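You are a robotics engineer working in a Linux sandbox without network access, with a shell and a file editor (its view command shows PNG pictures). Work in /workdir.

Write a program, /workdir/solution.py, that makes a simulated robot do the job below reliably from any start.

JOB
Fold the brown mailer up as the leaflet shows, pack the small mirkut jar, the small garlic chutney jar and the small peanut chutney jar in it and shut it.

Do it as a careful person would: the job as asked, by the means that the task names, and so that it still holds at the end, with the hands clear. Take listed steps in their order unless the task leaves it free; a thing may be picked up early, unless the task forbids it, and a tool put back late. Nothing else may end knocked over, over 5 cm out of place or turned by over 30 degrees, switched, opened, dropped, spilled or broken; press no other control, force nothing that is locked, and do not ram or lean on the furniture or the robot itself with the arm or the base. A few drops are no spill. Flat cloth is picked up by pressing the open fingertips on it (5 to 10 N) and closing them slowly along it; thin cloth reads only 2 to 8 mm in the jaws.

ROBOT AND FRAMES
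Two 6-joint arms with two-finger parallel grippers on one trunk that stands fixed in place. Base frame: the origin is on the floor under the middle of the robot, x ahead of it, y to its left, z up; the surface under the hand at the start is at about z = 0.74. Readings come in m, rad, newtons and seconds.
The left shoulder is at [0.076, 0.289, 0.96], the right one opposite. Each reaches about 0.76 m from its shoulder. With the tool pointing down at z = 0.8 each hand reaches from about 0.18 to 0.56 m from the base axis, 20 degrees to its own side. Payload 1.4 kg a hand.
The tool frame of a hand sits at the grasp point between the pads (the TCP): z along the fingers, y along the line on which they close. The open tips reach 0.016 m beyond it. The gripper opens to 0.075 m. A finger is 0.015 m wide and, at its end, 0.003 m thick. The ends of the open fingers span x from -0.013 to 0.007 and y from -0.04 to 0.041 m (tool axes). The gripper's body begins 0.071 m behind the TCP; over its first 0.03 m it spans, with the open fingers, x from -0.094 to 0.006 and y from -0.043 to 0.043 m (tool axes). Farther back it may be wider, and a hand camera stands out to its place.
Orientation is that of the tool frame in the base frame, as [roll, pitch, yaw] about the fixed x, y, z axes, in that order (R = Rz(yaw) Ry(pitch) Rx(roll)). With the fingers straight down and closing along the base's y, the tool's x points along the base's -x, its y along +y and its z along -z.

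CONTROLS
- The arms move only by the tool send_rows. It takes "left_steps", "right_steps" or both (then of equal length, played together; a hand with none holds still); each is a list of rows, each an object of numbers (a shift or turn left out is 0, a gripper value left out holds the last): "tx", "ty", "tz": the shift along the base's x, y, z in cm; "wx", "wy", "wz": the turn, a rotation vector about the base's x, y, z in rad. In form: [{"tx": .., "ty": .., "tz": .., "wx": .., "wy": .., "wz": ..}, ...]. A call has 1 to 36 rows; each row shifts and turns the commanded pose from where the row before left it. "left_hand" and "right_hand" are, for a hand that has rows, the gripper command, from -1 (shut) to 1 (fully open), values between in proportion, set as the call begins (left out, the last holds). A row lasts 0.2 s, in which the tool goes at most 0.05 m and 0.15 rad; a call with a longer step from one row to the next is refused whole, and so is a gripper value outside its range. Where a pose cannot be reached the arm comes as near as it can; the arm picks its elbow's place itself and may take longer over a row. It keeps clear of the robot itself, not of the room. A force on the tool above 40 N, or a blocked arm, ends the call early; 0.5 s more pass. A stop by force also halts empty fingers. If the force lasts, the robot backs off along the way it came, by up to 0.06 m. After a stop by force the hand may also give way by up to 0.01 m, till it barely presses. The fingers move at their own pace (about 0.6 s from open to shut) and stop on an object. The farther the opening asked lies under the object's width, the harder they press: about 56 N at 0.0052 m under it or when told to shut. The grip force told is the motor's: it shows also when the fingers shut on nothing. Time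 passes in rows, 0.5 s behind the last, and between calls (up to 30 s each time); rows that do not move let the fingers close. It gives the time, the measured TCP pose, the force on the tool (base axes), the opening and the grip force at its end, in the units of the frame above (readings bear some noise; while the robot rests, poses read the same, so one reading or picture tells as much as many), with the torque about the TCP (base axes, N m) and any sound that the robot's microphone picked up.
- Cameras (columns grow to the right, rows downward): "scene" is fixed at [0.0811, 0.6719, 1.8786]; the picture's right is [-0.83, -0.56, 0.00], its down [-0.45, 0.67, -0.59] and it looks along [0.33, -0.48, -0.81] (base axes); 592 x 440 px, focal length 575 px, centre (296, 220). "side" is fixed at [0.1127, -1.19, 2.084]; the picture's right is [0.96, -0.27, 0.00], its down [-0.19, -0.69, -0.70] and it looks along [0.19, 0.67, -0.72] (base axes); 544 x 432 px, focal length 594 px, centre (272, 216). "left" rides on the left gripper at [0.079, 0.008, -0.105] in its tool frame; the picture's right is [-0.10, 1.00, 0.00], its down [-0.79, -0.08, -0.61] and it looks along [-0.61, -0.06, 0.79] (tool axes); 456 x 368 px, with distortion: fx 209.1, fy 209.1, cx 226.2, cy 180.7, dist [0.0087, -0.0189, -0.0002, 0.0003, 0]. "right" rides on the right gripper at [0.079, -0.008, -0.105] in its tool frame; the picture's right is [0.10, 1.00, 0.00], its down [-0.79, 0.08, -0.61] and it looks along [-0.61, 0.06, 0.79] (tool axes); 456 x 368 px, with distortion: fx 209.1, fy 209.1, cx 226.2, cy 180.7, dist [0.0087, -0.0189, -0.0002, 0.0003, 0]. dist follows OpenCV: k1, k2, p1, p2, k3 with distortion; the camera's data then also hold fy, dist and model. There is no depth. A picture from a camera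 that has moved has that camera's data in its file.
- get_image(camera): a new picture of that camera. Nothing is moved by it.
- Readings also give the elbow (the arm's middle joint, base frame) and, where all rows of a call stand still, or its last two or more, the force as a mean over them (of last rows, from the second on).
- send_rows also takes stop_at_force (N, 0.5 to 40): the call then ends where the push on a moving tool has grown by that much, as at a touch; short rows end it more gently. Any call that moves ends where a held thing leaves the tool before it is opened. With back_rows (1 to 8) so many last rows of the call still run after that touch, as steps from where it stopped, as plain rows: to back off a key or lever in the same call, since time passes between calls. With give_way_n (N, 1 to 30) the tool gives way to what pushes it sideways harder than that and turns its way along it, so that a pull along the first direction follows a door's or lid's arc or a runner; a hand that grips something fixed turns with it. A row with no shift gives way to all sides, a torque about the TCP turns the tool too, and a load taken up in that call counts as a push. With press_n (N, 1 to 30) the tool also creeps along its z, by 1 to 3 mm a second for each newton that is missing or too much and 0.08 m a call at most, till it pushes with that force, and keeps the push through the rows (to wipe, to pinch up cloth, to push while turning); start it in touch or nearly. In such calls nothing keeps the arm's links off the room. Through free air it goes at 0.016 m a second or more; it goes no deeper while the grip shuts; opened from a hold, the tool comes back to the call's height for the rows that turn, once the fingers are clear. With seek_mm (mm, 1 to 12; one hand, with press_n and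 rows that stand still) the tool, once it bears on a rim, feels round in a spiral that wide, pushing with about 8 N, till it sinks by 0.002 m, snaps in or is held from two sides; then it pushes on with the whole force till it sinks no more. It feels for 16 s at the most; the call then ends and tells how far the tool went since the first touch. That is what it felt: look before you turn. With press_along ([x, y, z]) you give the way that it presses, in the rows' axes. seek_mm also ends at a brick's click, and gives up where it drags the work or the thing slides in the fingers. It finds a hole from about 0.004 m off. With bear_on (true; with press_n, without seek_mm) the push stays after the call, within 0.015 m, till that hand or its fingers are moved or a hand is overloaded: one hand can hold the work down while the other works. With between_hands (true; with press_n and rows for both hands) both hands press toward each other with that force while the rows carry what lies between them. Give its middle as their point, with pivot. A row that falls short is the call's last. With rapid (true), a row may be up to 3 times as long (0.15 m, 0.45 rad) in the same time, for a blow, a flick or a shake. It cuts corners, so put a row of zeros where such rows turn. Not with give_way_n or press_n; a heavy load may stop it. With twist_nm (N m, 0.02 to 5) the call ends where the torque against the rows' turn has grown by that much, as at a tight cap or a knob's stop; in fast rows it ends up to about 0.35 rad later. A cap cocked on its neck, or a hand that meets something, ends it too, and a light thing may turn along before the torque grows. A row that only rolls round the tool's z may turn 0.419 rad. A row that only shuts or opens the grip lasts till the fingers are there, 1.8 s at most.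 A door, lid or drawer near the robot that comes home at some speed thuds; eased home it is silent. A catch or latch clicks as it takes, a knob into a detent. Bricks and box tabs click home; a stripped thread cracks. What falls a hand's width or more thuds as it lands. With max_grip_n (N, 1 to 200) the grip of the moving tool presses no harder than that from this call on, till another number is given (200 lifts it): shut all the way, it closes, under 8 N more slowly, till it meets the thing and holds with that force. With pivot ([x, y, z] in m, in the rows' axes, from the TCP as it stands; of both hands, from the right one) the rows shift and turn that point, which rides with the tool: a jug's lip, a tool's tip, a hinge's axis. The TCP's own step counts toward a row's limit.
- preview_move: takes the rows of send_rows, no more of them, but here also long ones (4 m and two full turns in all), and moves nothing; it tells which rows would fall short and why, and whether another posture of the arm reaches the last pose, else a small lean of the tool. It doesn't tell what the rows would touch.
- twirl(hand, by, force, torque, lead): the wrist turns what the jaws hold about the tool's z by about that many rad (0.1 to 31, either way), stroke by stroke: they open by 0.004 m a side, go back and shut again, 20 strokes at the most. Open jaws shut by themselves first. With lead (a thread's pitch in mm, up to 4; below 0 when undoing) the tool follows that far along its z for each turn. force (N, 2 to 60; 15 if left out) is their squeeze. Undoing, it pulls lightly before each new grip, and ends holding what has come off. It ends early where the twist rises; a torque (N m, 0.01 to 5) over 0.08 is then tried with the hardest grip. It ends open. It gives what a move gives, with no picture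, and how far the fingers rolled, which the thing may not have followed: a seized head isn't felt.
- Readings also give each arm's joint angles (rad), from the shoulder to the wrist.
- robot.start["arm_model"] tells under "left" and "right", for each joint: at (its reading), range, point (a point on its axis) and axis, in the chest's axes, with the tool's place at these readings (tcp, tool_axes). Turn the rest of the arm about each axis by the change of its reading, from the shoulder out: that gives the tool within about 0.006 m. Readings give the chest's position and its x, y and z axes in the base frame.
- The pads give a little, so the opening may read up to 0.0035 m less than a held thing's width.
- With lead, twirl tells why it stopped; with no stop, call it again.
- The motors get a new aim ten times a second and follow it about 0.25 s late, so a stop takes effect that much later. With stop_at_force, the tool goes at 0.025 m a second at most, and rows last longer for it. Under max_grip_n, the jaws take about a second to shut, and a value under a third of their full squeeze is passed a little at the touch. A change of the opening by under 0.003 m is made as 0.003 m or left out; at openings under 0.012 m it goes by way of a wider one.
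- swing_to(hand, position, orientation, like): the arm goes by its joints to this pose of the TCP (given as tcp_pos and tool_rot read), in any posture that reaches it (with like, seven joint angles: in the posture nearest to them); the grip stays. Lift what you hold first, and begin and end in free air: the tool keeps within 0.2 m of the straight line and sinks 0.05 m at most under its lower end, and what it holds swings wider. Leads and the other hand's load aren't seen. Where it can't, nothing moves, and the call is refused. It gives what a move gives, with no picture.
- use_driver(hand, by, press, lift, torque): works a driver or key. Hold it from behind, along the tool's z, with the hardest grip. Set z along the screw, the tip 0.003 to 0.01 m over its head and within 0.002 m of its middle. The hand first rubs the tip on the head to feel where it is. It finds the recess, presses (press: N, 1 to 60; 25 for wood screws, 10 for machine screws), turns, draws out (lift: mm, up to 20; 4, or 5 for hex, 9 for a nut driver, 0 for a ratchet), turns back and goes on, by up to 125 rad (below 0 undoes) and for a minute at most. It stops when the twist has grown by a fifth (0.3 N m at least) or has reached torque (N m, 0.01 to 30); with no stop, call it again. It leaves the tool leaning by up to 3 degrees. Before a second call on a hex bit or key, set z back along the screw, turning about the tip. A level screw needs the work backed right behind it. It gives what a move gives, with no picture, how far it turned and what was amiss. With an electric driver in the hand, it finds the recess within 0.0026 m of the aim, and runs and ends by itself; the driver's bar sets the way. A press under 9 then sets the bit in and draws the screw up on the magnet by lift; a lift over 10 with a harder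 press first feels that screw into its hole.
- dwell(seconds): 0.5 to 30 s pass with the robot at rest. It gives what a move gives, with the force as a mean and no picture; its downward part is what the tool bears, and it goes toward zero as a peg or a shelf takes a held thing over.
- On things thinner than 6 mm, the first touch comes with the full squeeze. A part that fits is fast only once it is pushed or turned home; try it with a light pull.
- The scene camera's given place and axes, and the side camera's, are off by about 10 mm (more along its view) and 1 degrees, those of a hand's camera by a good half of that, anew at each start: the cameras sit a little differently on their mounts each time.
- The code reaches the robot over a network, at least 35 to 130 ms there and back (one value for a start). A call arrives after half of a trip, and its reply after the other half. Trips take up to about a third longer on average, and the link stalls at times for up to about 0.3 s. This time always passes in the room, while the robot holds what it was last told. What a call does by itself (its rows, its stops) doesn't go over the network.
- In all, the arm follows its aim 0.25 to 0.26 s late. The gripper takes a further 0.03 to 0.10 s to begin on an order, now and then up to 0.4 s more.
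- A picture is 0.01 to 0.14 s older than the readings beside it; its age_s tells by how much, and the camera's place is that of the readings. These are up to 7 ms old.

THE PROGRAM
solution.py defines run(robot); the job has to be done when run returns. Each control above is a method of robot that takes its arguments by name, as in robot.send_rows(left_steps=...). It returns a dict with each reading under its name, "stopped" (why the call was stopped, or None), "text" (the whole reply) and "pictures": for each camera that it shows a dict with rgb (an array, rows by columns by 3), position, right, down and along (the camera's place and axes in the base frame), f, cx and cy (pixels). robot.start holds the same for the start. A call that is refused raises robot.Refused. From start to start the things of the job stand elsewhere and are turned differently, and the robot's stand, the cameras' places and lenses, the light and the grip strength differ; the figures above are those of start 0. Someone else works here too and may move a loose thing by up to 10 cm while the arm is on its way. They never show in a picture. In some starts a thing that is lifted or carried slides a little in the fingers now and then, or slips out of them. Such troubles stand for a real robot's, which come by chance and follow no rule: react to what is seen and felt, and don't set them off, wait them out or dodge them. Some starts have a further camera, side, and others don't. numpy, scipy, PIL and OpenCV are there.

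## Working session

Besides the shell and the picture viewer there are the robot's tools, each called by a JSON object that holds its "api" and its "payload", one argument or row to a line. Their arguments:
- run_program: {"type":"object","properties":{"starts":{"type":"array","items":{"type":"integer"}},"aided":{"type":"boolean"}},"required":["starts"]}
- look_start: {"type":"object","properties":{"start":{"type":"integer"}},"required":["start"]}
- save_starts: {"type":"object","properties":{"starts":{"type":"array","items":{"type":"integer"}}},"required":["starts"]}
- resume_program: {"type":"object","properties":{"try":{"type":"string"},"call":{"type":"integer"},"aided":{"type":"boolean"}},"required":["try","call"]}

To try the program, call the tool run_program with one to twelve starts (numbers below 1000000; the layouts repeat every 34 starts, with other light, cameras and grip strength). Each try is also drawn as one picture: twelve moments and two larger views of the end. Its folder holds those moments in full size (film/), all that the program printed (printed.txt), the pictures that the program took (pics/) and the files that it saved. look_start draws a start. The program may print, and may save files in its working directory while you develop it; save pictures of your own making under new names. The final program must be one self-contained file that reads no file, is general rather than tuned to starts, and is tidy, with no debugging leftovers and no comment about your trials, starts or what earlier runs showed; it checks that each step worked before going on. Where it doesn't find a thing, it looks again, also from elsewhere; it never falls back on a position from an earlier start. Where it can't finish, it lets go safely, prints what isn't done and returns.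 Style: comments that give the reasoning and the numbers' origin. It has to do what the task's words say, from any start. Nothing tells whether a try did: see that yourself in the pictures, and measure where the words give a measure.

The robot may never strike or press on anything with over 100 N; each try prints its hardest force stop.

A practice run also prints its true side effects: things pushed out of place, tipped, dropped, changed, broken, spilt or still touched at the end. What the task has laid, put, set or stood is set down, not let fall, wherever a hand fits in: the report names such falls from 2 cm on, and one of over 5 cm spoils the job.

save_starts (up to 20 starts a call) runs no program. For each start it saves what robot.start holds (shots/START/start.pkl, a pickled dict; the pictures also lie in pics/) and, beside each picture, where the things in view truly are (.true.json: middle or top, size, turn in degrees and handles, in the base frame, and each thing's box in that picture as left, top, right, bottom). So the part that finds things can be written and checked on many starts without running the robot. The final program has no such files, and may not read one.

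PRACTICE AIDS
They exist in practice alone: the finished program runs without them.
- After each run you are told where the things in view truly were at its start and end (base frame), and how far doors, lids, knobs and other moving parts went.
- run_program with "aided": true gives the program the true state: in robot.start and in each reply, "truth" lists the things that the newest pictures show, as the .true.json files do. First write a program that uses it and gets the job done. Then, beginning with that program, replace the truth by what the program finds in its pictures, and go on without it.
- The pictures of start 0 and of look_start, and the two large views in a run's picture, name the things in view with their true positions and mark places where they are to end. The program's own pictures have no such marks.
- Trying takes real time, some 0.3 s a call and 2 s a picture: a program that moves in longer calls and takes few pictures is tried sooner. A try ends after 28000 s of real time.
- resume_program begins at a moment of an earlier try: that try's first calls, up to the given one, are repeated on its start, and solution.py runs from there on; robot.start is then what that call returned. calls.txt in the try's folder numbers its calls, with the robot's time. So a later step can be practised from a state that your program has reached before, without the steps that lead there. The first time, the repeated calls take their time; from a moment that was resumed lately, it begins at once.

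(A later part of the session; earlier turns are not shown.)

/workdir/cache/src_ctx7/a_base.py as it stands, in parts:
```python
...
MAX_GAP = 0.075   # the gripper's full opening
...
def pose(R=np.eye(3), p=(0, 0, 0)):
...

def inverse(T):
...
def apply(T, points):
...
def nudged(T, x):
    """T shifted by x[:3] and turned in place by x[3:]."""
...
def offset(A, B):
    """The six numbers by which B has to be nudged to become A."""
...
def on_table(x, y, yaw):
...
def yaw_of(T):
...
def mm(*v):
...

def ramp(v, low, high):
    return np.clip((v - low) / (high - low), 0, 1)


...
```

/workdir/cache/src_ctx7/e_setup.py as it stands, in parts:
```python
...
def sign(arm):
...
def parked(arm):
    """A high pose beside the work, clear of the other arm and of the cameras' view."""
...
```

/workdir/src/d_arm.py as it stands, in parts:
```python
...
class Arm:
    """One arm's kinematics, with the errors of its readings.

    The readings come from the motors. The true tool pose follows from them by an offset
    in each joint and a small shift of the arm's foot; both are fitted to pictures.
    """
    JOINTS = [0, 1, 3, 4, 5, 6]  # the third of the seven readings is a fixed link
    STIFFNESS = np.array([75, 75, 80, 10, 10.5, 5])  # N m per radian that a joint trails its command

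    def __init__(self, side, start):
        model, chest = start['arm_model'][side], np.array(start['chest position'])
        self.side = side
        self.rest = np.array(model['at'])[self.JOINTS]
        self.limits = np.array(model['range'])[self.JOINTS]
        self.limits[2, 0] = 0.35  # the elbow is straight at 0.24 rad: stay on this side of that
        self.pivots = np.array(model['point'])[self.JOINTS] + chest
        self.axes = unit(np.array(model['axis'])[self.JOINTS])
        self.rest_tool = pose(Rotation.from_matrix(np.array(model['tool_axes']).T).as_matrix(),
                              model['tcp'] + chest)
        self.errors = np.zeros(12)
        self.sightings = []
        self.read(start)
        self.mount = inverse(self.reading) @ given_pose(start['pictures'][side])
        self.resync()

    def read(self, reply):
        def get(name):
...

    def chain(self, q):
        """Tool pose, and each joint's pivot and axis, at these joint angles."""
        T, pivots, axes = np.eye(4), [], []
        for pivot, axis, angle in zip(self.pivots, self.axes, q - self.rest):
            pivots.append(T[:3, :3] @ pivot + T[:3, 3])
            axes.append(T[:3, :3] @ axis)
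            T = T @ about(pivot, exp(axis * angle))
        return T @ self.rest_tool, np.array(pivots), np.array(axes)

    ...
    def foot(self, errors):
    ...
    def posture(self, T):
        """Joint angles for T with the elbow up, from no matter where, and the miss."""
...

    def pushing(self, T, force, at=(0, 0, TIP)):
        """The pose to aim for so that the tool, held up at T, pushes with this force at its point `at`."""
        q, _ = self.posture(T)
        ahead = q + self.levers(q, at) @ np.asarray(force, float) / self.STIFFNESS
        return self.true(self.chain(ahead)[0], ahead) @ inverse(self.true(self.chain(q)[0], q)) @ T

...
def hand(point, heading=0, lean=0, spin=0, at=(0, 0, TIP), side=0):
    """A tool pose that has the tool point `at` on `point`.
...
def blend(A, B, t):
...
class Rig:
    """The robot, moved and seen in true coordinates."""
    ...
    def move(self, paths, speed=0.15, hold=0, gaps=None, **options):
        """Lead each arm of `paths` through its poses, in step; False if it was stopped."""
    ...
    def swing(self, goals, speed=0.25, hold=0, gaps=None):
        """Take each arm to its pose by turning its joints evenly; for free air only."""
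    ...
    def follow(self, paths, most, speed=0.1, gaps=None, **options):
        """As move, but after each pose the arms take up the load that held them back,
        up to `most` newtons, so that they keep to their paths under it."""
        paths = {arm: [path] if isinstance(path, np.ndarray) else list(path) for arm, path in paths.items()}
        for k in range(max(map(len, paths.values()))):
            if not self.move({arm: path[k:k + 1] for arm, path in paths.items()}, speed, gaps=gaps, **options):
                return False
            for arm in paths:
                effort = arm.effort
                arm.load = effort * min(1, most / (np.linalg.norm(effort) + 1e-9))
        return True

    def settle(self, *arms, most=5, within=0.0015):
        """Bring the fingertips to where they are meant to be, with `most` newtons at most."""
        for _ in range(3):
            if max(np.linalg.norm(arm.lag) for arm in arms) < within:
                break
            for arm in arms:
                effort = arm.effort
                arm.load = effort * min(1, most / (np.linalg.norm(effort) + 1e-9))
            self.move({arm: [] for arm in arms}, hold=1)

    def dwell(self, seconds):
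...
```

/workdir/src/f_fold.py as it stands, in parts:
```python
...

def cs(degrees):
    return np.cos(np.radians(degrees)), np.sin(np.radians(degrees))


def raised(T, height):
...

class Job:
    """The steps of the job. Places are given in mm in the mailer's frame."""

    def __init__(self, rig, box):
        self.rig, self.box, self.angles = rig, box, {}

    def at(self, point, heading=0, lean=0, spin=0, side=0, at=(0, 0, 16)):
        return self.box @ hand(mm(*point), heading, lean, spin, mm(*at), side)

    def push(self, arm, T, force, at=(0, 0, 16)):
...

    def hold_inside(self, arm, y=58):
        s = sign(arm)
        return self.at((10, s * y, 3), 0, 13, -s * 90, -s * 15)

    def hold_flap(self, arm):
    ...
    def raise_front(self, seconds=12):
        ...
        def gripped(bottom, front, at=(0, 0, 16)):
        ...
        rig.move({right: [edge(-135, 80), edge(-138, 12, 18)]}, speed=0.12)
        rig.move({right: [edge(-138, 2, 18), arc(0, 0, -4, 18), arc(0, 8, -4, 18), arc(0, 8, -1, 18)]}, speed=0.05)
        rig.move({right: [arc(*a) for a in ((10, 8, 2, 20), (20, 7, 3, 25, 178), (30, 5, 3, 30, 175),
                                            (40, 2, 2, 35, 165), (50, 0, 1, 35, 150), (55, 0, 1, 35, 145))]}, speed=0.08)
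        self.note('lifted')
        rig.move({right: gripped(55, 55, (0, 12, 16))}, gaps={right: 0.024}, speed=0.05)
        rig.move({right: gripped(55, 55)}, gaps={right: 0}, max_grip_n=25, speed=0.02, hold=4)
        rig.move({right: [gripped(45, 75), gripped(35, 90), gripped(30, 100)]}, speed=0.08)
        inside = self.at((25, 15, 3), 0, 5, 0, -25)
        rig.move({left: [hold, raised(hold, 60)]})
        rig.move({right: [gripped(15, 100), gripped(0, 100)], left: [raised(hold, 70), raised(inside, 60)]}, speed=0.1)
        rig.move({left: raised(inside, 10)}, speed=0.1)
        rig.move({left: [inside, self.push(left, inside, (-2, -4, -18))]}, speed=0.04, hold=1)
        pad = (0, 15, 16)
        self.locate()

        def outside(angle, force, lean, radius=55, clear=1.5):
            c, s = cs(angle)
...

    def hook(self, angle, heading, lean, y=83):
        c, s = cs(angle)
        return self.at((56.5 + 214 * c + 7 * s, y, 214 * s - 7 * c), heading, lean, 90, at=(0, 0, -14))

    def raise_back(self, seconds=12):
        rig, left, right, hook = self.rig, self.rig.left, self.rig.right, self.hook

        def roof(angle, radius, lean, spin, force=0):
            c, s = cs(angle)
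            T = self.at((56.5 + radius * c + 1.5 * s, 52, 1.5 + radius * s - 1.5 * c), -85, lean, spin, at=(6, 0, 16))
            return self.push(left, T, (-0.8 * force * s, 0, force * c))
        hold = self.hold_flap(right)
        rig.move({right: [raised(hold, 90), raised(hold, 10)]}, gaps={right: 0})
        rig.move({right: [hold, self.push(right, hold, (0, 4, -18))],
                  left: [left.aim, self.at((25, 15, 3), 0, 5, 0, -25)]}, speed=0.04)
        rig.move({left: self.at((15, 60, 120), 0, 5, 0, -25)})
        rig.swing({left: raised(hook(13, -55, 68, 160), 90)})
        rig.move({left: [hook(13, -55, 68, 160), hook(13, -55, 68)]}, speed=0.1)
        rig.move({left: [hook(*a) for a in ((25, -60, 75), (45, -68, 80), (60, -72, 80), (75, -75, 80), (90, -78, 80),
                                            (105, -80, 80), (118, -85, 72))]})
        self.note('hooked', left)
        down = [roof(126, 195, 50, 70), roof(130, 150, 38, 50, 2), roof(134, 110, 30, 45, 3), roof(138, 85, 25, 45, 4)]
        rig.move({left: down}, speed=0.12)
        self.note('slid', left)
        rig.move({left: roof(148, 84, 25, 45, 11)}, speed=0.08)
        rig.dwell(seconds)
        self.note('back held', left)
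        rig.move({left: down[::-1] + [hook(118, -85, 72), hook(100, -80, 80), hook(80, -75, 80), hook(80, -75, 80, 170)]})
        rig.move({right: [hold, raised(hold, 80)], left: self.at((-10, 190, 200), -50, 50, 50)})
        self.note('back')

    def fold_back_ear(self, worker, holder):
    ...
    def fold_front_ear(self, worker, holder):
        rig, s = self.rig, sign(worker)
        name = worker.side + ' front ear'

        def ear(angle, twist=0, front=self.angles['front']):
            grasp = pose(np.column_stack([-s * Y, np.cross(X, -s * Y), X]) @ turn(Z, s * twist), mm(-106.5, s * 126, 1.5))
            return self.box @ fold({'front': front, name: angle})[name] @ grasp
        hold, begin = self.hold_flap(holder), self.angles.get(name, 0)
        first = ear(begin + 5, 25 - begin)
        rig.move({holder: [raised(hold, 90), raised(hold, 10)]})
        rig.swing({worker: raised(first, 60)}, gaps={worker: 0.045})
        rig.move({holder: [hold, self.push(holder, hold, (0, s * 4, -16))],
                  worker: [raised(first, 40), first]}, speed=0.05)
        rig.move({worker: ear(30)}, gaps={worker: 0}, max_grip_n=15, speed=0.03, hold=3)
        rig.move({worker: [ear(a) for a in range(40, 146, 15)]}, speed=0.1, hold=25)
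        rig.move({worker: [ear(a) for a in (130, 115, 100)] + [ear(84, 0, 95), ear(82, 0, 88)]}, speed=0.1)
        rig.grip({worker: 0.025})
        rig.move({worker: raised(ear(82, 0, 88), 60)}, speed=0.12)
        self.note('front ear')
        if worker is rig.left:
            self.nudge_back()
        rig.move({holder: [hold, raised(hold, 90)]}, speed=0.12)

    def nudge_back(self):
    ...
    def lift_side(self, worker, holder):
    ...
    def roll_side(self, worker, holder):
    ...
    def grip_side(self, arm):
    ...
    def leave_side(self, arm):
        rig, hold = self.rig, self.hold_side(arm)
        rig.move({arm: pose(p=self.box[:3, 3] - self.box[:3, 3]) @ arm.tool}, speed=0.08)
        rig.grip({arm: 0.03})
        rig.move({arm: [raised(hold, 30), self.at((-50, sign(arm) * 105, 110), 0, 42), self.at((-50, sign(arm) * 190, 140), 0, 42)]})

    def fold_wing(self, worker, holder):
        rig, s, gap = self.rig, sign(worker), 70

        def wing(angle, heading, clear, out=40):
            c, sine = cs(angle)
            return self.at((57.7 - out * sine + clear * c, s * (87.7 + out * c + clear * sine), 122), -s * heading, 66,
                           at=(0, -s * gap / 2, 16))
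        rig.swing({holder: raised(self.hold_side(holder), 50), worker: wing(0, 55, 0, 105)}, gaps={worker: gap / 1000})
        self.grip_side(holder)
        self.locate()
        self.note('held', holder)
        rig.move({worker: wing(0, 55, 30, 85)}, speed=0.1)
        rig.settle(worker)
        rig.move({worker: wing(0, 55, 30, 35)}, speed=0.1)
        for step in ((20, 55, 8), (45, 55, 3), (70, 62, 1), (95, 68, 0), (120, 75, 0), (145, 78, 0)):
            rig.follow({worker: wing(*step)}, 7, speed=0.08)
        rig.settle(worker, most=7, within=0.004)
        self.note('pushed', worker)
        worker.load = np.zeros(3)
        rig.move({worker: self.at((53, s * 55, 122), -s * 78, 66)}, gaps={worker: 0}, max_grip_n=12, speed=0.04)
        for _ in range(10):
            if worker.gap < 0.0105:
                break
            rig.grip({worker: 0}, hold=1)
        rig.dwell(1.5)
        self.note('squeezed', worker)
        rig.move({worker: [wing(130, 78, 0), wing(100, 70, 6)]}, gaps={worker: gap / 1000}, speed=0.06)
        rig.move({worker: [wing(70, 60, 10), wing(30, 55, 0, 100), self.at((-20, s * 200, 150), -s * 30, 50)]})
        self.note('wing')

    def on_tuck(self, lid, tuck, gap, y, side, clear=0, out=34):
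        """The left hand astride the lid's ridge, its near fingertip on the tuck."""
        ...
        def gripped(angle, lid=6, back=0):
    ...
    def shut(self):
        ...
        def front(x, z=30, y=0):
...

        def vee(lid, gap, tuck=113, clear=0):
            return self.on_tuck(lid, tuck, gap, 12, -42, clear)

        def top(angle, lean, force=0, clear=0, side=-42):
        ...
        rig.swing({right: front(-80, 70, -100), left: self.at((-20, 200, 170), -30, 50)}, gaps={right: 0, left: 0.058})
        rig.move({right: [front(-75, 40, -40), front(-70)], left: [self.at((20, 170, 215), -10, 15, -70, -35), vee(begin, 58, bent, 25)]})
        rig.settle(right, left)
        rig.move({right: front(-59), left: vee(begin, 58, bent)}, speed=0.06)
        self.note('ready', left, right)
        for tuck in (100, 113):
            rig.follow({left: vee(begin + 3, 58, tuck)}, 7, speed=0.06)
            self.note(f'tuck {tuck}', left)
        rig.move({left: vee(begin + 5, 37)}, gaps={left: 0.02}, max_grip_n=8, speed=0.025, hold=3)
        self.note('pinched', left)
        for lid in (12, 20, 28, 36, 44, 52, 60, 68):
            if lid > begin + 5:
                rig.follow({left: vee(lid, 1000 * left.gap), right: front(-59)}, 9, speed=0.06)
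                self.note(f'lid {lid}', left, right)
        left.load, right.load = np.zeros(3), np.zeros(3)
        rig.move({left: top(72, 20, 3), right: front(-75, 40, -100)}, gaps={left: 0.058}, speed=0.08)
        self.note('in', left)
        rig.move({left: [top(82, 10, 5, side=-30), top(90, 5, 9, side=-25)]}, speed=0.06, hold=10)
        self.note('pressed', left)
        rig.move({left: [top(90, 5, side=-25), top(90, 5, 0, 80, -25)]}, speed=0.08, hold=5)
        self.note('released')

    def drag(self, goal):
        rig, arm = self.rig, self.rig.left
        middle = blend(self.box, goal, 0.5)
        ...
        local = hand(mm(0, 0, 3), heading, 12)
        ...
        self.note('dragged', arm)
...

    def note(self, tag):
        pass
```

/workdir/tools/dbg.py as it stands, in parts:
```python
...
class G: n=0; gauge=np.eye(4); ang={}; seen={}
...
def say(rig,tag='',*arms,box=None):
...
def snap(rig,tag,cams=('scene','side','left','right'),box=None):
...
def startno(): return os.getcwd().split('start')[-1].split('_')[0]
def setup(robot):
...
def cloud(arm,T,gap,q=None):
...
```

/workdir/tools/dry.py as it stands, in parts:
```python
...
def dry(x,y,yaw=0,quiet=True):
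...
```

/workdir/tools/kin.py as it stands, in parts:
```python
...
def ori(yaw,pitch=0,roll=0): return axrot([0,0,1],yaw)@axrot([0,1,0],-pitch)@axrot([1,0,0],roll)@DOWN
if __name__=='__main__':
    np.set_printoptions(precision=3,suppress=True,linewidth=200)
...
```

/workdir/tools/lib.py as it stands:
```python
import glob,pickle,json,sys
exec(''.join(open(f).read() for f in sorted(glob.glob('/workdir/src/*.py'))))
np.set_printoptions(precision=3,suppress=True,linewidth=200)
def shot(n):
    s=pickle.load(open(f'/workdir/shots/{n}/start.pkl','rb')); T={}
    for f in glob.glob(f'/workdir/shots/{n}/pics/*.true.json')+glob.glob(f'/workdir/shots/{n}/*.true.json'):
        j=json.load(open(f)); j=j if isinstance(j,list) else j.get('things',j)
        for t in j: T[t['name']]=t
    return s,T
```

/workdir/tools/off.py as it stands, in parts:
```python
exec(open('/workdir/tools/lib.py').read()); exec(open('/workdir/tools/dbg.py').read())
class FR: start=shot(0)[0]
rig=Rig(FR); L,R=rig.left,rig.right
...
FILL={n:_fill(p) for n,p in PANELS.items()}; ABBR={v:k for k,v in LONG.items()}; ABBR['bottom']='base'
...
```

View /workdir/v/lay.png

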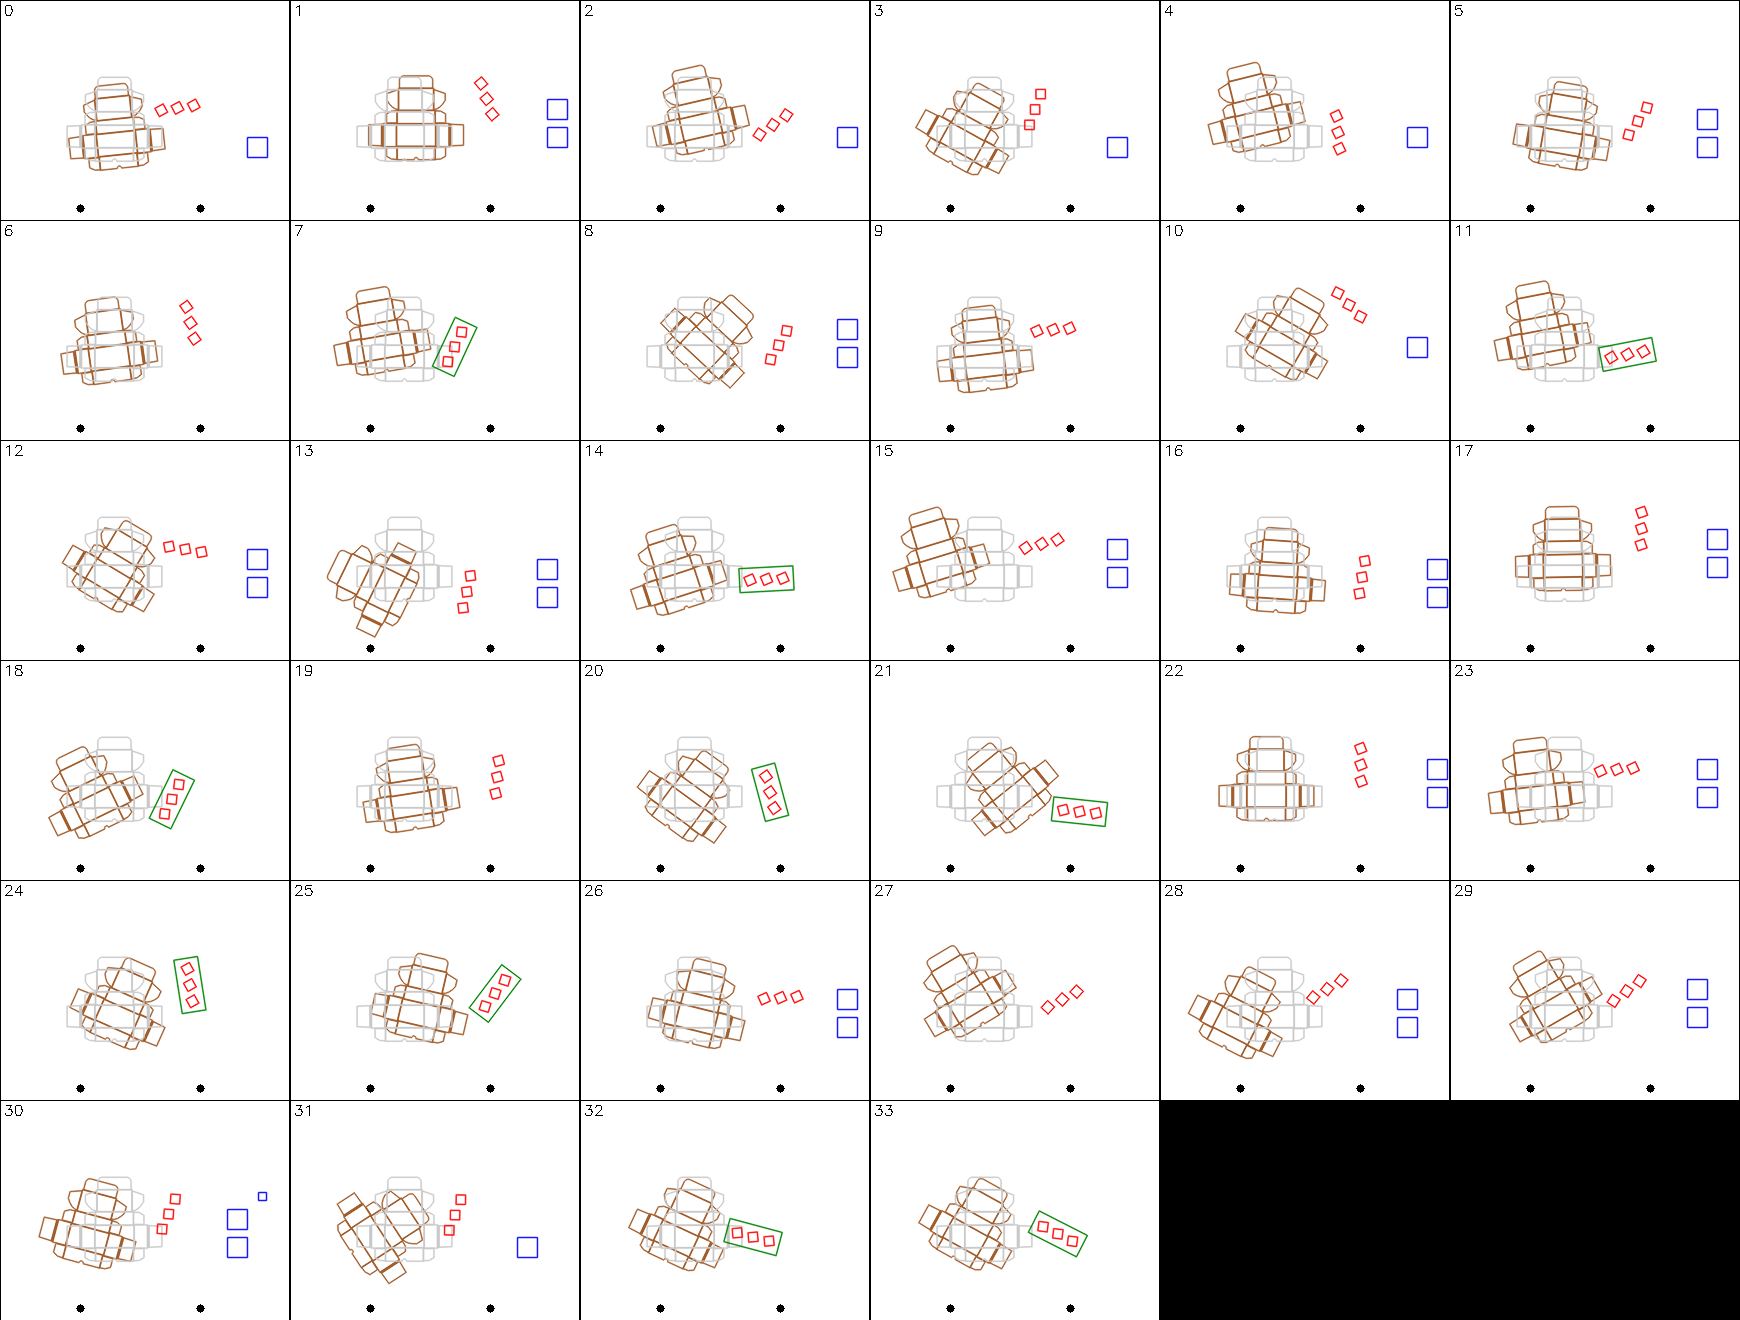

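```bash
cd /workdir; cat > /tmp/grid.py <<'E'
exec(open('/workdir/tools/dry.py').read())
import io,contextlib,re,sys
from multiprocessing import Pool
def steps(job):
    L,R=job.rig.left,job.rig.right
    return [('F',job.raise_front),('B',job.raise_back),('rb',lambda:job.fold_back_ear(R,L)),('rf',lambda:job.fold_front_ear(R,L)),('lb',lambda:job.fold_back_ear(L,R)),('lf',lambda:job.fold_front_ear(L,R)),
      ('rs',lambda:(job.lift_side(R,L),job.roll_side(R,L))),('ls',lambda:(job.lift_side(L,R),job.roll_side(L,R)))]
def one(p):
    job=dry(*p); o=''
    for name,f in steps(job):
        b=io.StringIO()
        with contextlib.redirect_stdout(b):
            try: f()
            except Exception as e: print('MISS 99 mm'); job=dry(*p)
        t=b.getvalue(); m=max([int(v) for v in re.findall(r'MISS (\d+)',t)]+[0]); c=min([int(v) for v in re.findall(r'CLOSE hands (\d+)',t)]+[9]); d=min([int(v) for v in re.findall(r'DECK (-?\d+)',t)]+[10])
        s=(f'M{m}' if m>2 else '')+(f'C{c}' if c<8 else '')+(f'D{d}' if d<10 else '')
        if s: o+=f' {name}:{s}'
        if m==99: return p,o+' ..'+''.join(one2(p,name))
    return p,o
def one2(p,after):
    names=[n for n,_ in steps(dry(*p))]; o=[]
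    for i in range(names.index(after)+1,8):
        job=dry(*p); b=io.StringIO()
        with contextlib.redirect_stdout(b):
            try:
                job.rig.swing({a:job.at((-20,sign(a)*170,150),0,35) for a in job.rig.arms.values()}); steps(job)[i][1]()
            except Exception as e: print('MISS 99 mm')
        m=max([int(v) for v in re.findall(r'MISS (\d+)',b.getvalue())]+[0])
        if m>2: o.append(f' {names[i]}:M{m}')
    return o
if __name__=='__main__':
    P=[(x,y,w) for y in(.12,.17,.21,.25) for x in(.39,.43) for w in(-15,0,15)]
    with Pool(2) as pool:
        for p,o in pool.imap(one,P): print(p,o,flush=True)
E
time OMP_NUM_THREADS=1 python3 /tmp/grid.py
```

```text
(0.39, 0.12, -15)  B:M99 .. rf:M99 lf:M99
(0.39, 0.12, 0)  ls:D5
(0.39, 0.12, 15)  ls:D-9
(0.43, 0.12, -15)  B:M99 .. rf:M9 lb:M99 lf:M99
(0.43, 0.12, 0)  B:M14
(0.43, 0.12, 15)  rb:M10 rf:M12
(0.39, 0.17, -15)  B:M99 .. rf:M99 lb:M99 lf:M99
(0.39, 0.17, 0)  B:M17 lf:M17 ls:D3
(0.39, 0.17, 15)  rf:M14 ls:D-14
(0.43, 0.17, -15)  F:C5 B:M99 .. rf:M99 lb:M99 lf:M99
(0.43, 0.17, 0)  F:M5 B:M99 .. rf:M14 lf:M18
(0.43, 0.17, 15)  F:M19 rb:M18 rf:M99 ..
(0.39, 0.21, -15)  F:C5 B:M99 .. rf:M99 lb:M99 lf:M99
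(0.39, 0.21, 0)  F:M6 B:M99 .. rf:M17 lf:M99
(0.39, 0.21, 15)  F:M19 rb:M4 rf:M99 ..
(0.43, 0.21, -15)  F:M12C4 B:M99 .. rf:M99 lb:M99 lf:M99
(0.43, 0.21, 0)  F:M99 .. B:M99 rf:M99 lb:M10 lf:M99
(0.43, 0.21, 15)  F:M99 .. B:M12 rb:M99 rf:M99 lb:M14 lf:M12 rs:M4 ls:M4
(0.39, 0.25, -15)  F:M16C5 B:M99 .. rf:M99 lb:M99 lf:M99 rs:M6
(0.39, 0.25, 0)  F:M99 .. B:M99 rf:M99 lb:M17 lf:M99
(0.39, 0.25, 15)  F:M99 .. B:M16 rb:M15 rf:M99 lb:M99 lf:M16 ls:M7
(0.43, 0.25, -15)  F:M99C2 .. B:M99 rf:M99 lb:M99 lf:M99 rs:M15 ls:M14
(0.43, 0.25, 0)  F:M99 .. B:M99 rf:M99 lb:M99 lf:M99 rs:M6 ls:M16
(0.43, 0.25, 15)  F:M99 .. B:M99 rb:M99 rf:M99 lb:M99 lf:M99 rs:M99 ls:M99
real	1m25.242s
user	2m41.094s
sys	0m2.537s
```

```bash
cd /workdir
cat > /tmp/foot.py <<'E'
exec(open('/workdir/tools/dry.py').read())
G.check=False; rec={}; cur=['']
_p=Rig.play
def play(self,plans,gaps,o):
    for a,pl in plans.items():
        for c,q in pl[1::2]:
            P=apply(inverse(B0),cloud(a,c,gaps.get(a,a.gap),q)); P=P[P[:,2]<.056]; rec.setdefault(cur[0],[]).append(P)
    return _p(self,plans,gaps,o)
Rig.play=play
Arm.pushing=lambda self,T,f,at=0:T
B0=on_table(.415,.13,0); job=dry(.415,.13,0); L,R=job.rig.left,job.rig.right; job.angles.update(lid=0,tuck=80)
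for n,f in [('F',job.raise_front),('B',job.raise_back),('rb',lambda:job.fold_back_ear(R,L)),('rf',lambda:job.fold_front_ear(R,L)),('lb',lambda:job.fold_back_ear(L,R)),('lf',lambda:job.fold_front_ear(L,R)),
      ('rs',lambda:(job.lift_side(R,L),job.roll_side(R,L))),('ls',lambda:(job.lift_side(L,R),job.roll_side(L,R))),('t',job.fold_tuck),('wr',lambda:(job.fold_wing(R,L),job.leave_side(L))),('wl',lambda:(job.fold_wing(L,R),job.leave_side(R))),('s',job.shut)]:
    cur[0]=n; f()
for n,P in rec.items():
    P=np.vstack(P+[np.zeros((1,3))])*1e3; o=n
    for nm,h in(('jar',56),('tray',18)):
        Q=P[(P[:,2]<h)&(P[:,1]<-100)]
        if len(Q): k=Q[:,1]<Q[:,1].min()+25; o+=f'  {nm}: Ymin {Q[:,1].min():.0f} X {Q[k,0].min():.0f}..{Q[k,0].max():.0f}'
    print(o)
pickle.dump({n:np.vstack(P+[np.zeros((1,3))]) for n,P in rec.items()},open('/workdir/cache/foot.pkl','wb'))
# tray shift needed
F=np.vstack([np.vstack(P) for n,P in rec.items() if n in 'F B rb rf lb lf rs ls'.split()]); F=np.unique(np.round(F[F[:,1]<-.1]/.005),axis=0)*.005
card=np.vstack([v for v in FILL.values()]); card=card[card[:,1]<-.06]
low=np.vstack([F[F[:,2]<.018],card])[:,:2]; tl,tj=cKDTree(low),cKDTree(F[:,:2])
for n in range(34):
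    s,T=shot(n); J=np.array([T[f'small {k} jar']['centre'] for k in('mirkut','garlic chutney','peanut chutney')]); c=J.mean(0); d=J[np.argmax(np.linalg.norm(J-c,axis=1))]-c; yaw=np.degrees(np.arctan2(d[1],d[0]))
    tray=apply(on_table(*c[:2],yaw),[(a,b,0) for a in np.linspace(-.135,.135,28) for b in np.linspace(-.06,.06,13)]); o=f'{n}: '
    for bp in((.415,.13,0),(.415,.145,0),(.41,.145,5)):
        Bi=inverse(on_table(*bp)); best=None
        for r in np.arange(0,.16,.005):
            for a in(-90,-75,-60,-45,-30,-105):
                sh=r*np.array([*cs(a),0])
                if tl.query(apply(Bi,tray+sh)[:,:2])[0].min()>.012 and tj.query(apply(Bi,J+sh)[:,:2])[0].min()>.0235+.012: best=(r,a); break
            if best: break
        o+=f' {best[0]*1e3:4.0f}@{best[1]}'
    if '    0@-90'*3 not in o: print(o)
E
python3 /tmp/foot.py
```

```text
   MISS 6 mm
  [59] hooked l:j3=1
  [82] back l:j4=1
  [186] nudged l:j4=1
  [274] handed over r:j4=4

F
B  jar: Ymin -240 X 20..68  tray: Ymin -180 X -8..32
rb  jar: Ymin -336 X -78..-4  tray: Ymin -150 X 43..59
rf  jar: Ymin -156 X -87..-21
lb
lf  jar: Ymin -240 X 20..68  tray: Ymin -180 X -8..32
rs  jar: Ymin -274 X -11..61  tray: Ymin -254 X -9..21
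ls
t
wr
wl  jar: Ymin -116 X -178..-19
s  jar: Ymin -209 X -158..-120
0:    40@-30   35@-90   25@-60
2:    25@-60   15@-60   25@-90
3:    80@-60   65@-45   75@-45
4:    45@-90   30@-90   30@-75
5:    30@-60   20@-60   30@-75
7:   145@-30  135@-75  135@-105
9:    20@-90    5@-90   15@-90
11:   120@-75  105@-75  110@-60
12:     5@-90    0@-90    0@-90
13:    45@-105   30@-105   25@-90
14:    80@-60   70@-60   80@-90
15:    40@-30   35@-30   45@-45
18:    90@-105   80@-105   75@-105
23:    65@-30   60@-30   70@-30
27:    30@-90   15@-90   15@-90
28:    90@-75   75@-75   70@-60
29:    45@-60   35@-60   40@-45
30:    80@-45   70@-30   85@-30
31:    95@-45   85@-30   95@-30
32:   125@-45  105@-30  120@-75
33:    45@-30   40@-90   35@-90
```

```bash
cd /workdir; cat > /tmp/v.py <<'E'
exec(open('/workdir/tools/lib.py').read())
ims=[]
for n in (7,11,30,31,32,10):
    s,T=shot(n); im=s['pictures']['scene']['rgb'][...,::-1].copy(); im=cv2.resize(im,(620,460)); cv2.putText(im,str(n),(5,20),0,.7,(0,255,255),2); ims.append(im); print(n,list(s['pictures']),s['pictures']['scene']['position'])
cv2.imwrite('v/s.png',np.vstack([np.hstack(ims[:3]),np.hstack(ims[3:])]))
E
python3 /tmp/v.py
```

```text
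7 ['scene', 'right', 'left', 'side'] [0.457 0.88  1.347]
11 ['scene', 'right', 'left', 'side'] [0.488 0.704 1.581]
30 ['scene', 'right', 'left', 'side'] [0.222 0.825 1.382]
31 ['scene', 'right', 'left', 'side'] [0.067 0.672 1.451]
32 ['scene', 'right', 'left', 'side'] [0.103 0.982 1.679]
10 ['scene', 'right', 'left', 'side'] [ 0.309 -0.728  1.575]
```

View /workdir/v/s.png

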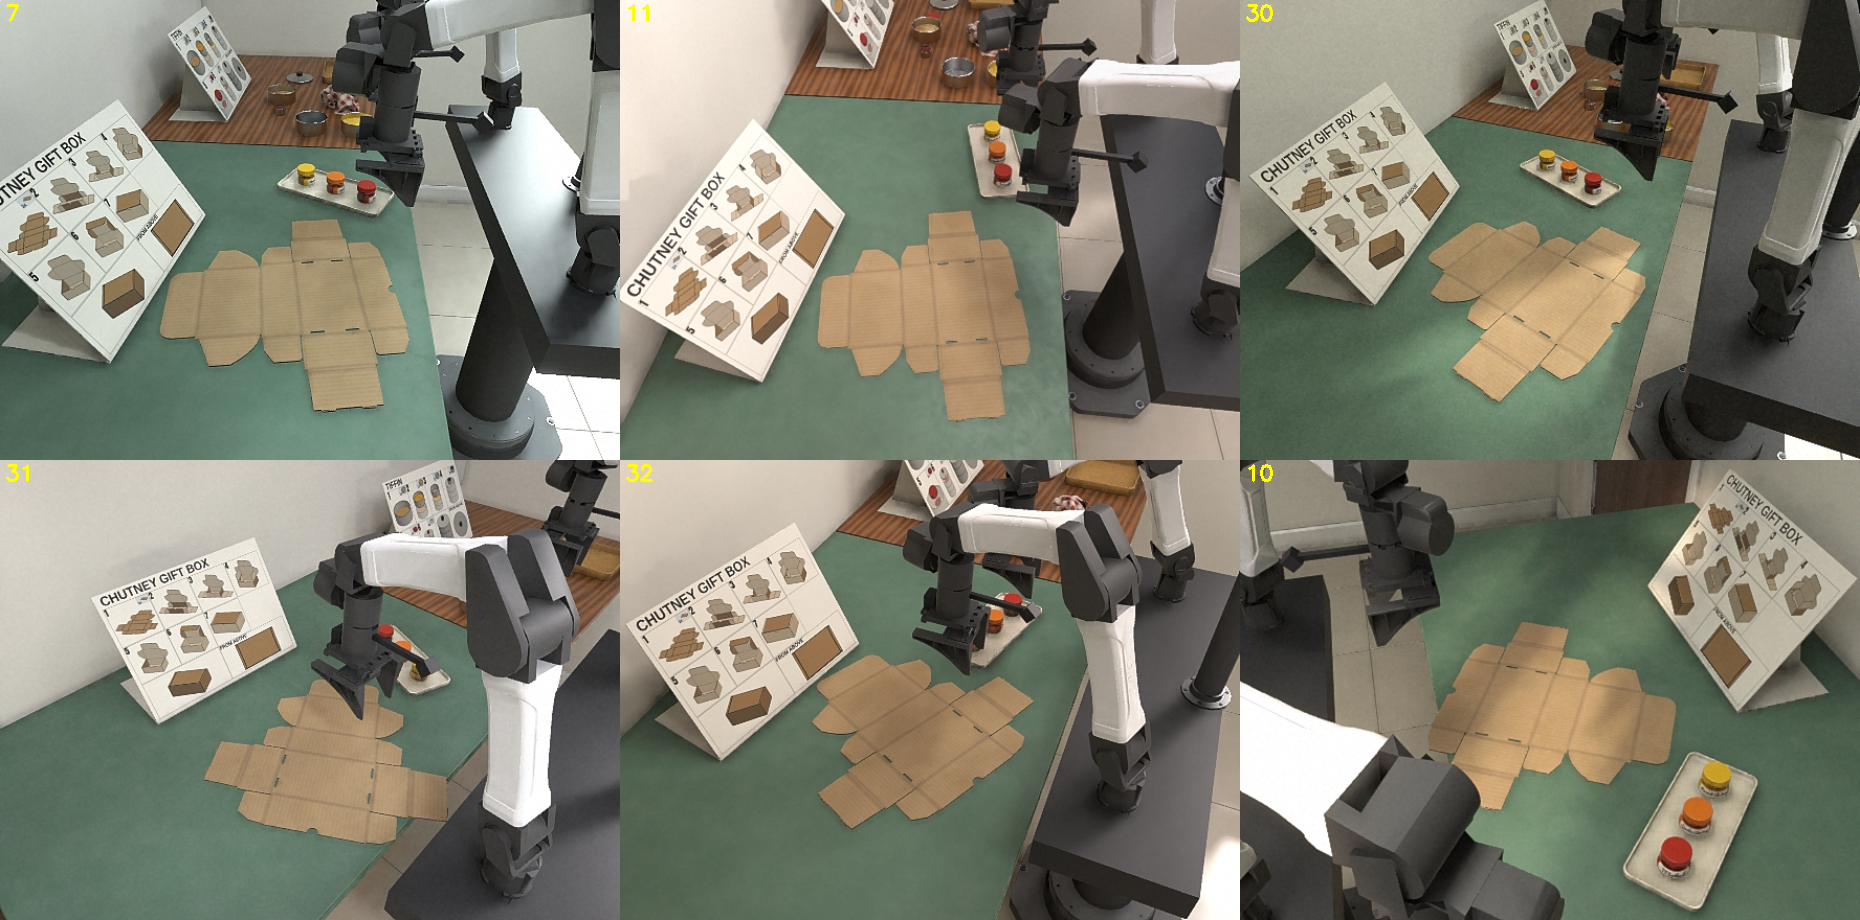

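```bash
cd /workdir
python3 - <<'E'
s=open('src/d_arm.py').read()
s=s.replace('''    def pushing(self, T, force''','''    def ease(self, T):
        """How far the joints stay from their limits at T (rad); below 0 if it is out of reach."""
        q, miss = self.posture(T)
        return -1 - miss if miss > 0.001 else np.minimum(q - self.limits[:, 0], self.limits[:, 1] - q).min()

    def bearing(self, point):
        """The heading from the arm's foot to a point."""
        return np.degrees(np.arctan2(*(point - self.pivots[0])[1::-1]))

    def pushing(self, T, force''')
s=s.replace('''            for arm in paths:
                effort = arm.effort
                arm.load = effort * min(1, most / (np.linalg.norm(effort) + 1e-9))
        return True
''','''            for arm in paths:
                arm.take_up(most)
        return True
''')
s=s.replace('''                effort = arm.effort
                arm.load = effort * min(1, most / (np.linalg.norm(effort) + 1e-9))
''','''                arm.take_up(most)
''')
s=s.replace('''    def chain(self, q):''','''    def take_up(self, most):
        """Make up for the present effort in the commands to come, up to `most` newtons."""
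        effort = self.effort
        self.load = effort * min(1, most / (np.linalg.norm(effort) + 1e-9))

    def chain(self, q):''')
open('src/d_arm.py','w').write(s)

s=open('src/f_fold.py').read()
a=s.index("    def drag(self"); b=s.index("    def note(self")
s=s[:a]+s[b:]
s=s.replace("    def hold_inside(self",'''    def home(self, arm):
        """High over the box's front corner, from where the hand's camera sees all of it."""
        s = sign(arm)
        return self.at((-80, s * 125, 200), -s * 52, 25)

    def go_home(self):
        self.rig.swing({arm: self.home(arm) for arm in self.rig.arms.values()}, gaps=dict.fromkeys(self.rig.arms.values(), MAX_GAP))

    def hold_inside(self''')
a=s.index("        inside = self.at((25, 15, 3), 0, 5, 0, -25)\n        rig.move({left: [hold, raised(hold, 60)]})"); b=s.index("    def hook(self")
s=s[:a]+'''        self.note('front gripped', right)
        rig.move({left: [hold, raised(hold, 70)]})
        rig.move({right: [gripped(15, 100), gripped(0, 100)], left: self.at((60, 70, 150), 0, 10, 0, -30)}, speed=0.1, hold=5)
        rig.move({right: gripped(0, 90)}, gaps={right: 0.03}, speed=0.1)
        rig.move({right: [raised(gripped(0, 90), 60), self.at((-80, -70, 150), 0, 10, 70, 22)]})

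    def set_front(self, seconds=12):
        rig, left, right = self.rig, self.rig.left, self.rig.right
        pad, begin = (0, 15, 16), min(self.angles['front'], 90)
        inside = self.at((25, 15, 3), 0, 5, 0, -25)

        def outside(angle, force=0, lean=0, radius=55, clear=1.5):
            c, s = cs(angle)
            T = self.at((-56.5 - radius * c - clear * s, -50, 1.5 + radius * s - clear * c), 0, lean, 90, 28, pad)
            return self.push(right, T, (0.8 * force * s, 0, force * c), pad)
        c, s = cs(begin)
        behind = self.at((-68 - 67 * c, -50, 67 * s - 14), 0, 0, 90, 28, pad)
        rig.swing({left: raised(inside, 110), right: raised(behind, 50)}, gaps={left: 0, right: 0.03})
        rig.move({left: raised(inside, 10), right: behind}, speed=0.1)
        rig.move({left: [inside, self.push(left, inside, (-2, -4, -18))]}, speed=0.04, hold=1)
        rig.move({right: [outside(90, 1, 0, 48), outside(105, 2), outside(125, 4, 5), outside(150, 13, 10)]}, speed=0.1)
        rig.dwell(seconds)
        self.note('front held', right)
        rig.move({right: [outside(125, 0, 5), outside(100), outside(80, 0, 0, 52, 5), outside(80, 0, 0, 110, 5)]}, speed=0.12)
        rig.move({left: [inside, raised(inside, 110)]}, speed=0.12)

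'''+s[b:]
a=s.index("        hold = self.hold_flap(right)\n        rig.move({right: [raised(hold, 90)"); b=s.index("        rig.move({left: [hook(*a) for a in ((25, -60")
s=s[:a]+'''        hold, begin = self.hold_flap(right), min(self.angles['back'] - 8, 60)
        heading, lean = np.interp(begin, (13, 60), (-55, -72)), np.interp(begin, (13, 45), (68, 80))
        rig.swing({right: raised(hold, 110), left: self.at((40, 200, 190), -50, 50, 50)}, gaps={right: 0, left: 0})
        rig.move({right: raised(hold, 10), left: raised(hook(begin, heading, lean, 160), 60)})
        rig.move({right: [hold, self.push(right, hold, (0, 4, -18))]}, speed=0.04)
        rig.move({left: [hook(begin, heading, lean, 160), hook(begin, heading, lean)]}, speed=0.1)
'''+s[b:]
s=s.replace("""(105, -80, 80), (118, -85, 72))]})
        self.note('hooked', left)""","""(105, -80, 80), (118, -85, 72)) if a[0] > begin + 5]})
        self.note('hooked', left)""")
s=s.replace("""        if worker is rig.left:
            self.nudge_back()
        rig.move({holder: [hold, raised(hold, 90)]}, speed=0.12)
""","""        if worker is rig.left:
            self.nudge_back()
        rig.move({holder: [hold, raised(hold, 110)]}, speed=0.12)
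""")
s=s.replace("""        rig.move({holder: [raised(hold, 90), raised(hold, 10)]})
        rig.swing({worker: raised(first, 60)}, gaps={worker: 0.045})
""","""        rig.swing({holder: raised(hold, 110), worker: raised(first, 70)}, gaps={holder: 0, worker: 0.045})
        rig.move({holder: raised(hold, 10)})
""")
s=s.replace("""        for _ in range(10):
            if worker.gap < 0.0105:
                break
            rig.grip({worker: 0}, hold=1)
        rig.dwell(1.5)
""","""        for _ in range(3):
            if worker.gap > 0.014:
                rig.grip({worker: 0}, hold=1)
        rig.dwell(1.5)
""")
s=s.replace("""        self.grip_side(holder)
        self.locate()
""","""        self.grip_side(holder)
""")
s=s.replace("""        self.note('wing')
""","""        self.leave_side(holder)
""")
s=s.replace("rig.move({arm: pose(p=self.box[:3, 3] - self.box[:3, 3]) @ arm.tool}, speed=0.08)","rig.move({arm: arm.tool}, speed=0.08)")
s=s.replace("""        def vee(lid, gap, tuck=113, clear=0):
            return self.on_tuck(lid, tuck, gap, 12, -42, clear)
""","""        def vee(lid, gap, tuck=113, clear=0, out=40):
            return self.on_tuck(lid, tuck, gap, 12, -42, clear, out)
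""")
s=s.replace("rig.move({left: vee(begin + 5, 37)}, gaps={left: 0.02}, max_grip_n=8, speed=0.025, hold=3)","rig.move({left: vee(begin + 5, 41)}, gaps={left: 0.02}, max_grip_n=6, speed=0.025, hold=3)")
s=s.replace("""        for lid in (12, 20, 28, 36, 44, 52, 60, 68):
            if lid > begin + 5:
                rig.follow({left: vee(lid, 1000 * left.gap), right: front(-59)}, 9, speed=0.06)
""","""        for lid in (14, 21, 28, 37, 46, 55, 64):
            if lid > begin + 5:
                gap = 1000 * left.gap
                rig.follow({left: vee(lid, gap, out=np.clip((gap - 3) / 1.02, 15, 42)), right: front(-59)}, 9, speed=0.06)
""")
open('src/f_fold.py','w').write(s)

open('src/e_setup.py','a').write('''# ---------------------------------------------------------------- sliding flat things

def slide(rig, way, grips, gap, press):
    """Slide a flat thing through the poses of `way` with the open fingertips pressed on it.

    grips: tool poses to choose from, in the thing's frame.
    """
    def ease(arm, grip):
        return min(arm.ease(raised(T @ grip, up)) for T in way for up in (0, 70))
    arm, grip = max(((arm, grip) for arm in rig.arms.values() for grip in grips), key=lambda choice: ease(*choice))
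    rig.swing({other: parked(other) for other in rig.arms.values() if other is not arm}
              | {arm: raised(way[0] @ grip, 90)}, gaps={arm: gap})
    rig.move({arm: raised(way[0] @ grip, 60)}, speed=0.1)
    rig.settle(arm)
    rig.move({arm: raised(way[0] @ grip, 10)}, speed=0.08)
    rig.move({arm: arm.pushing(way[0] @ grip, -press * Z)}, speed=0.04)
    arm.load = -press * Z
    rig.move({arm: way[0] @ grip}, speed=1)
    for A, B in zip(way, way[1:]):
        step = offset(B, A)
        n = int(np.ceil(max(np.linalg.norm(step[:3]) / 0.03, abs(step[5]) / 0.25, 1)))
        for k in range(n):
            rig.move({arm: blend(A, B, (k + 1) / n) @ grip}, speed=0.08)
            arm.load = np.r_[np.clip(arm.effort[:2], -0.7 * press, 0.7 * press), -press]
            note('slide', arm)
    goal = way[-1] @ grip
    twist = offset(goal, arm.tool)[5]
    rig.move({arm: nudged(goal, np.r_[0, 0, 0, 0, 0, twist])}, speed=0.05, hold=1)
    note('slid', arm)
    arm.load = np.zeros(3)
    rig.move({arm: [arm.tool, raised(arm.tool, 90)]}, speed=0.1)


def note(tag, *arms):
    pass


''')
s=open('src/f_fold.py').read()
a=s.index("def cs(degrees)"); b=s.index("class Job")
helpers=s[a:b]; open('src/f_fold.py','w').write(s[:a]+s[b:])
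s=open('src/a_base.py').read(); s=s.replace("def ramp(v",helpers+"def ramp(v"); open('src/a_base.py','w').write(s)
E
cat >> tools/dbg.py <<'E'
def note(tag,*arms):
    if hasattr(G,'rig'): say(G.rig,tag,*arms)
def true_tray():
    J=np.array([G.seen[f'small {k} jar']['centre'] for k in('mirkut','garlic chutney','peanut chutney')]); c=J.mean(0); d=J[np.argmax(np.linalg.norm(J-c,axis=1))]-c
    return G.gauge@on_table(*c[:2],np.degrees(np.arctan2(d[1],d[0])))
E
cat > /tmp/d.py <<'E'
exec(open('/workdir/tools/dry.py').read())
job=dry(.415,.13); L,R=job.rig.left,job.rig.right
for a in (L,R): print(np.degrees(a.posture(job.home(a))[0]),a.ease(job.home(a)))
job.go_home()
E
python3 /tmp/d.py
tools/mk.sh <<'E'
def run(robot):
    rig,box=setup(robot); G.rig=rig; job=Job(rig,box)
    if startno()=='32':
        t=true_tray(); print(t[:2,3],yaw_of(t))
        b=rig.right.bearing(t[:3,3])-yaw_of(t)
        slide(rig,[t,pose(p=mm(70,-80,0))@t],[hand(mm(0,0,4),b,l) for l in(15,25)],.066,15)
        snap(rig,'tray'); t2=true_tray(); print('tray moved',(t2-t)[:2,3]*1e3,yaw_of(t2)-yaw_of(t),{k:(v['centre'],v.get('yaw')) for k,v in G.seen.items() if 'tray' in k})
    goal=on_table(.415,.13,2)
    slide(rig,[box,goal],[hand(mm(-12,0,3),h,l) for h in(0,45,-45) for l in(10,22)],MAX_GAP,10)
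    job.locate(); job.go_home(); job.locate(); print(job.box[:2,3],yaw_of(job.box)); snap(rig,'home')
E
```

```text
[  3.5  -8.8 118.5  53.1  71.6 -45.7] 0.6096682756441031
[47.6 15.7 93.3 46.  88.1 -4. ] 0.7322794426565558
```

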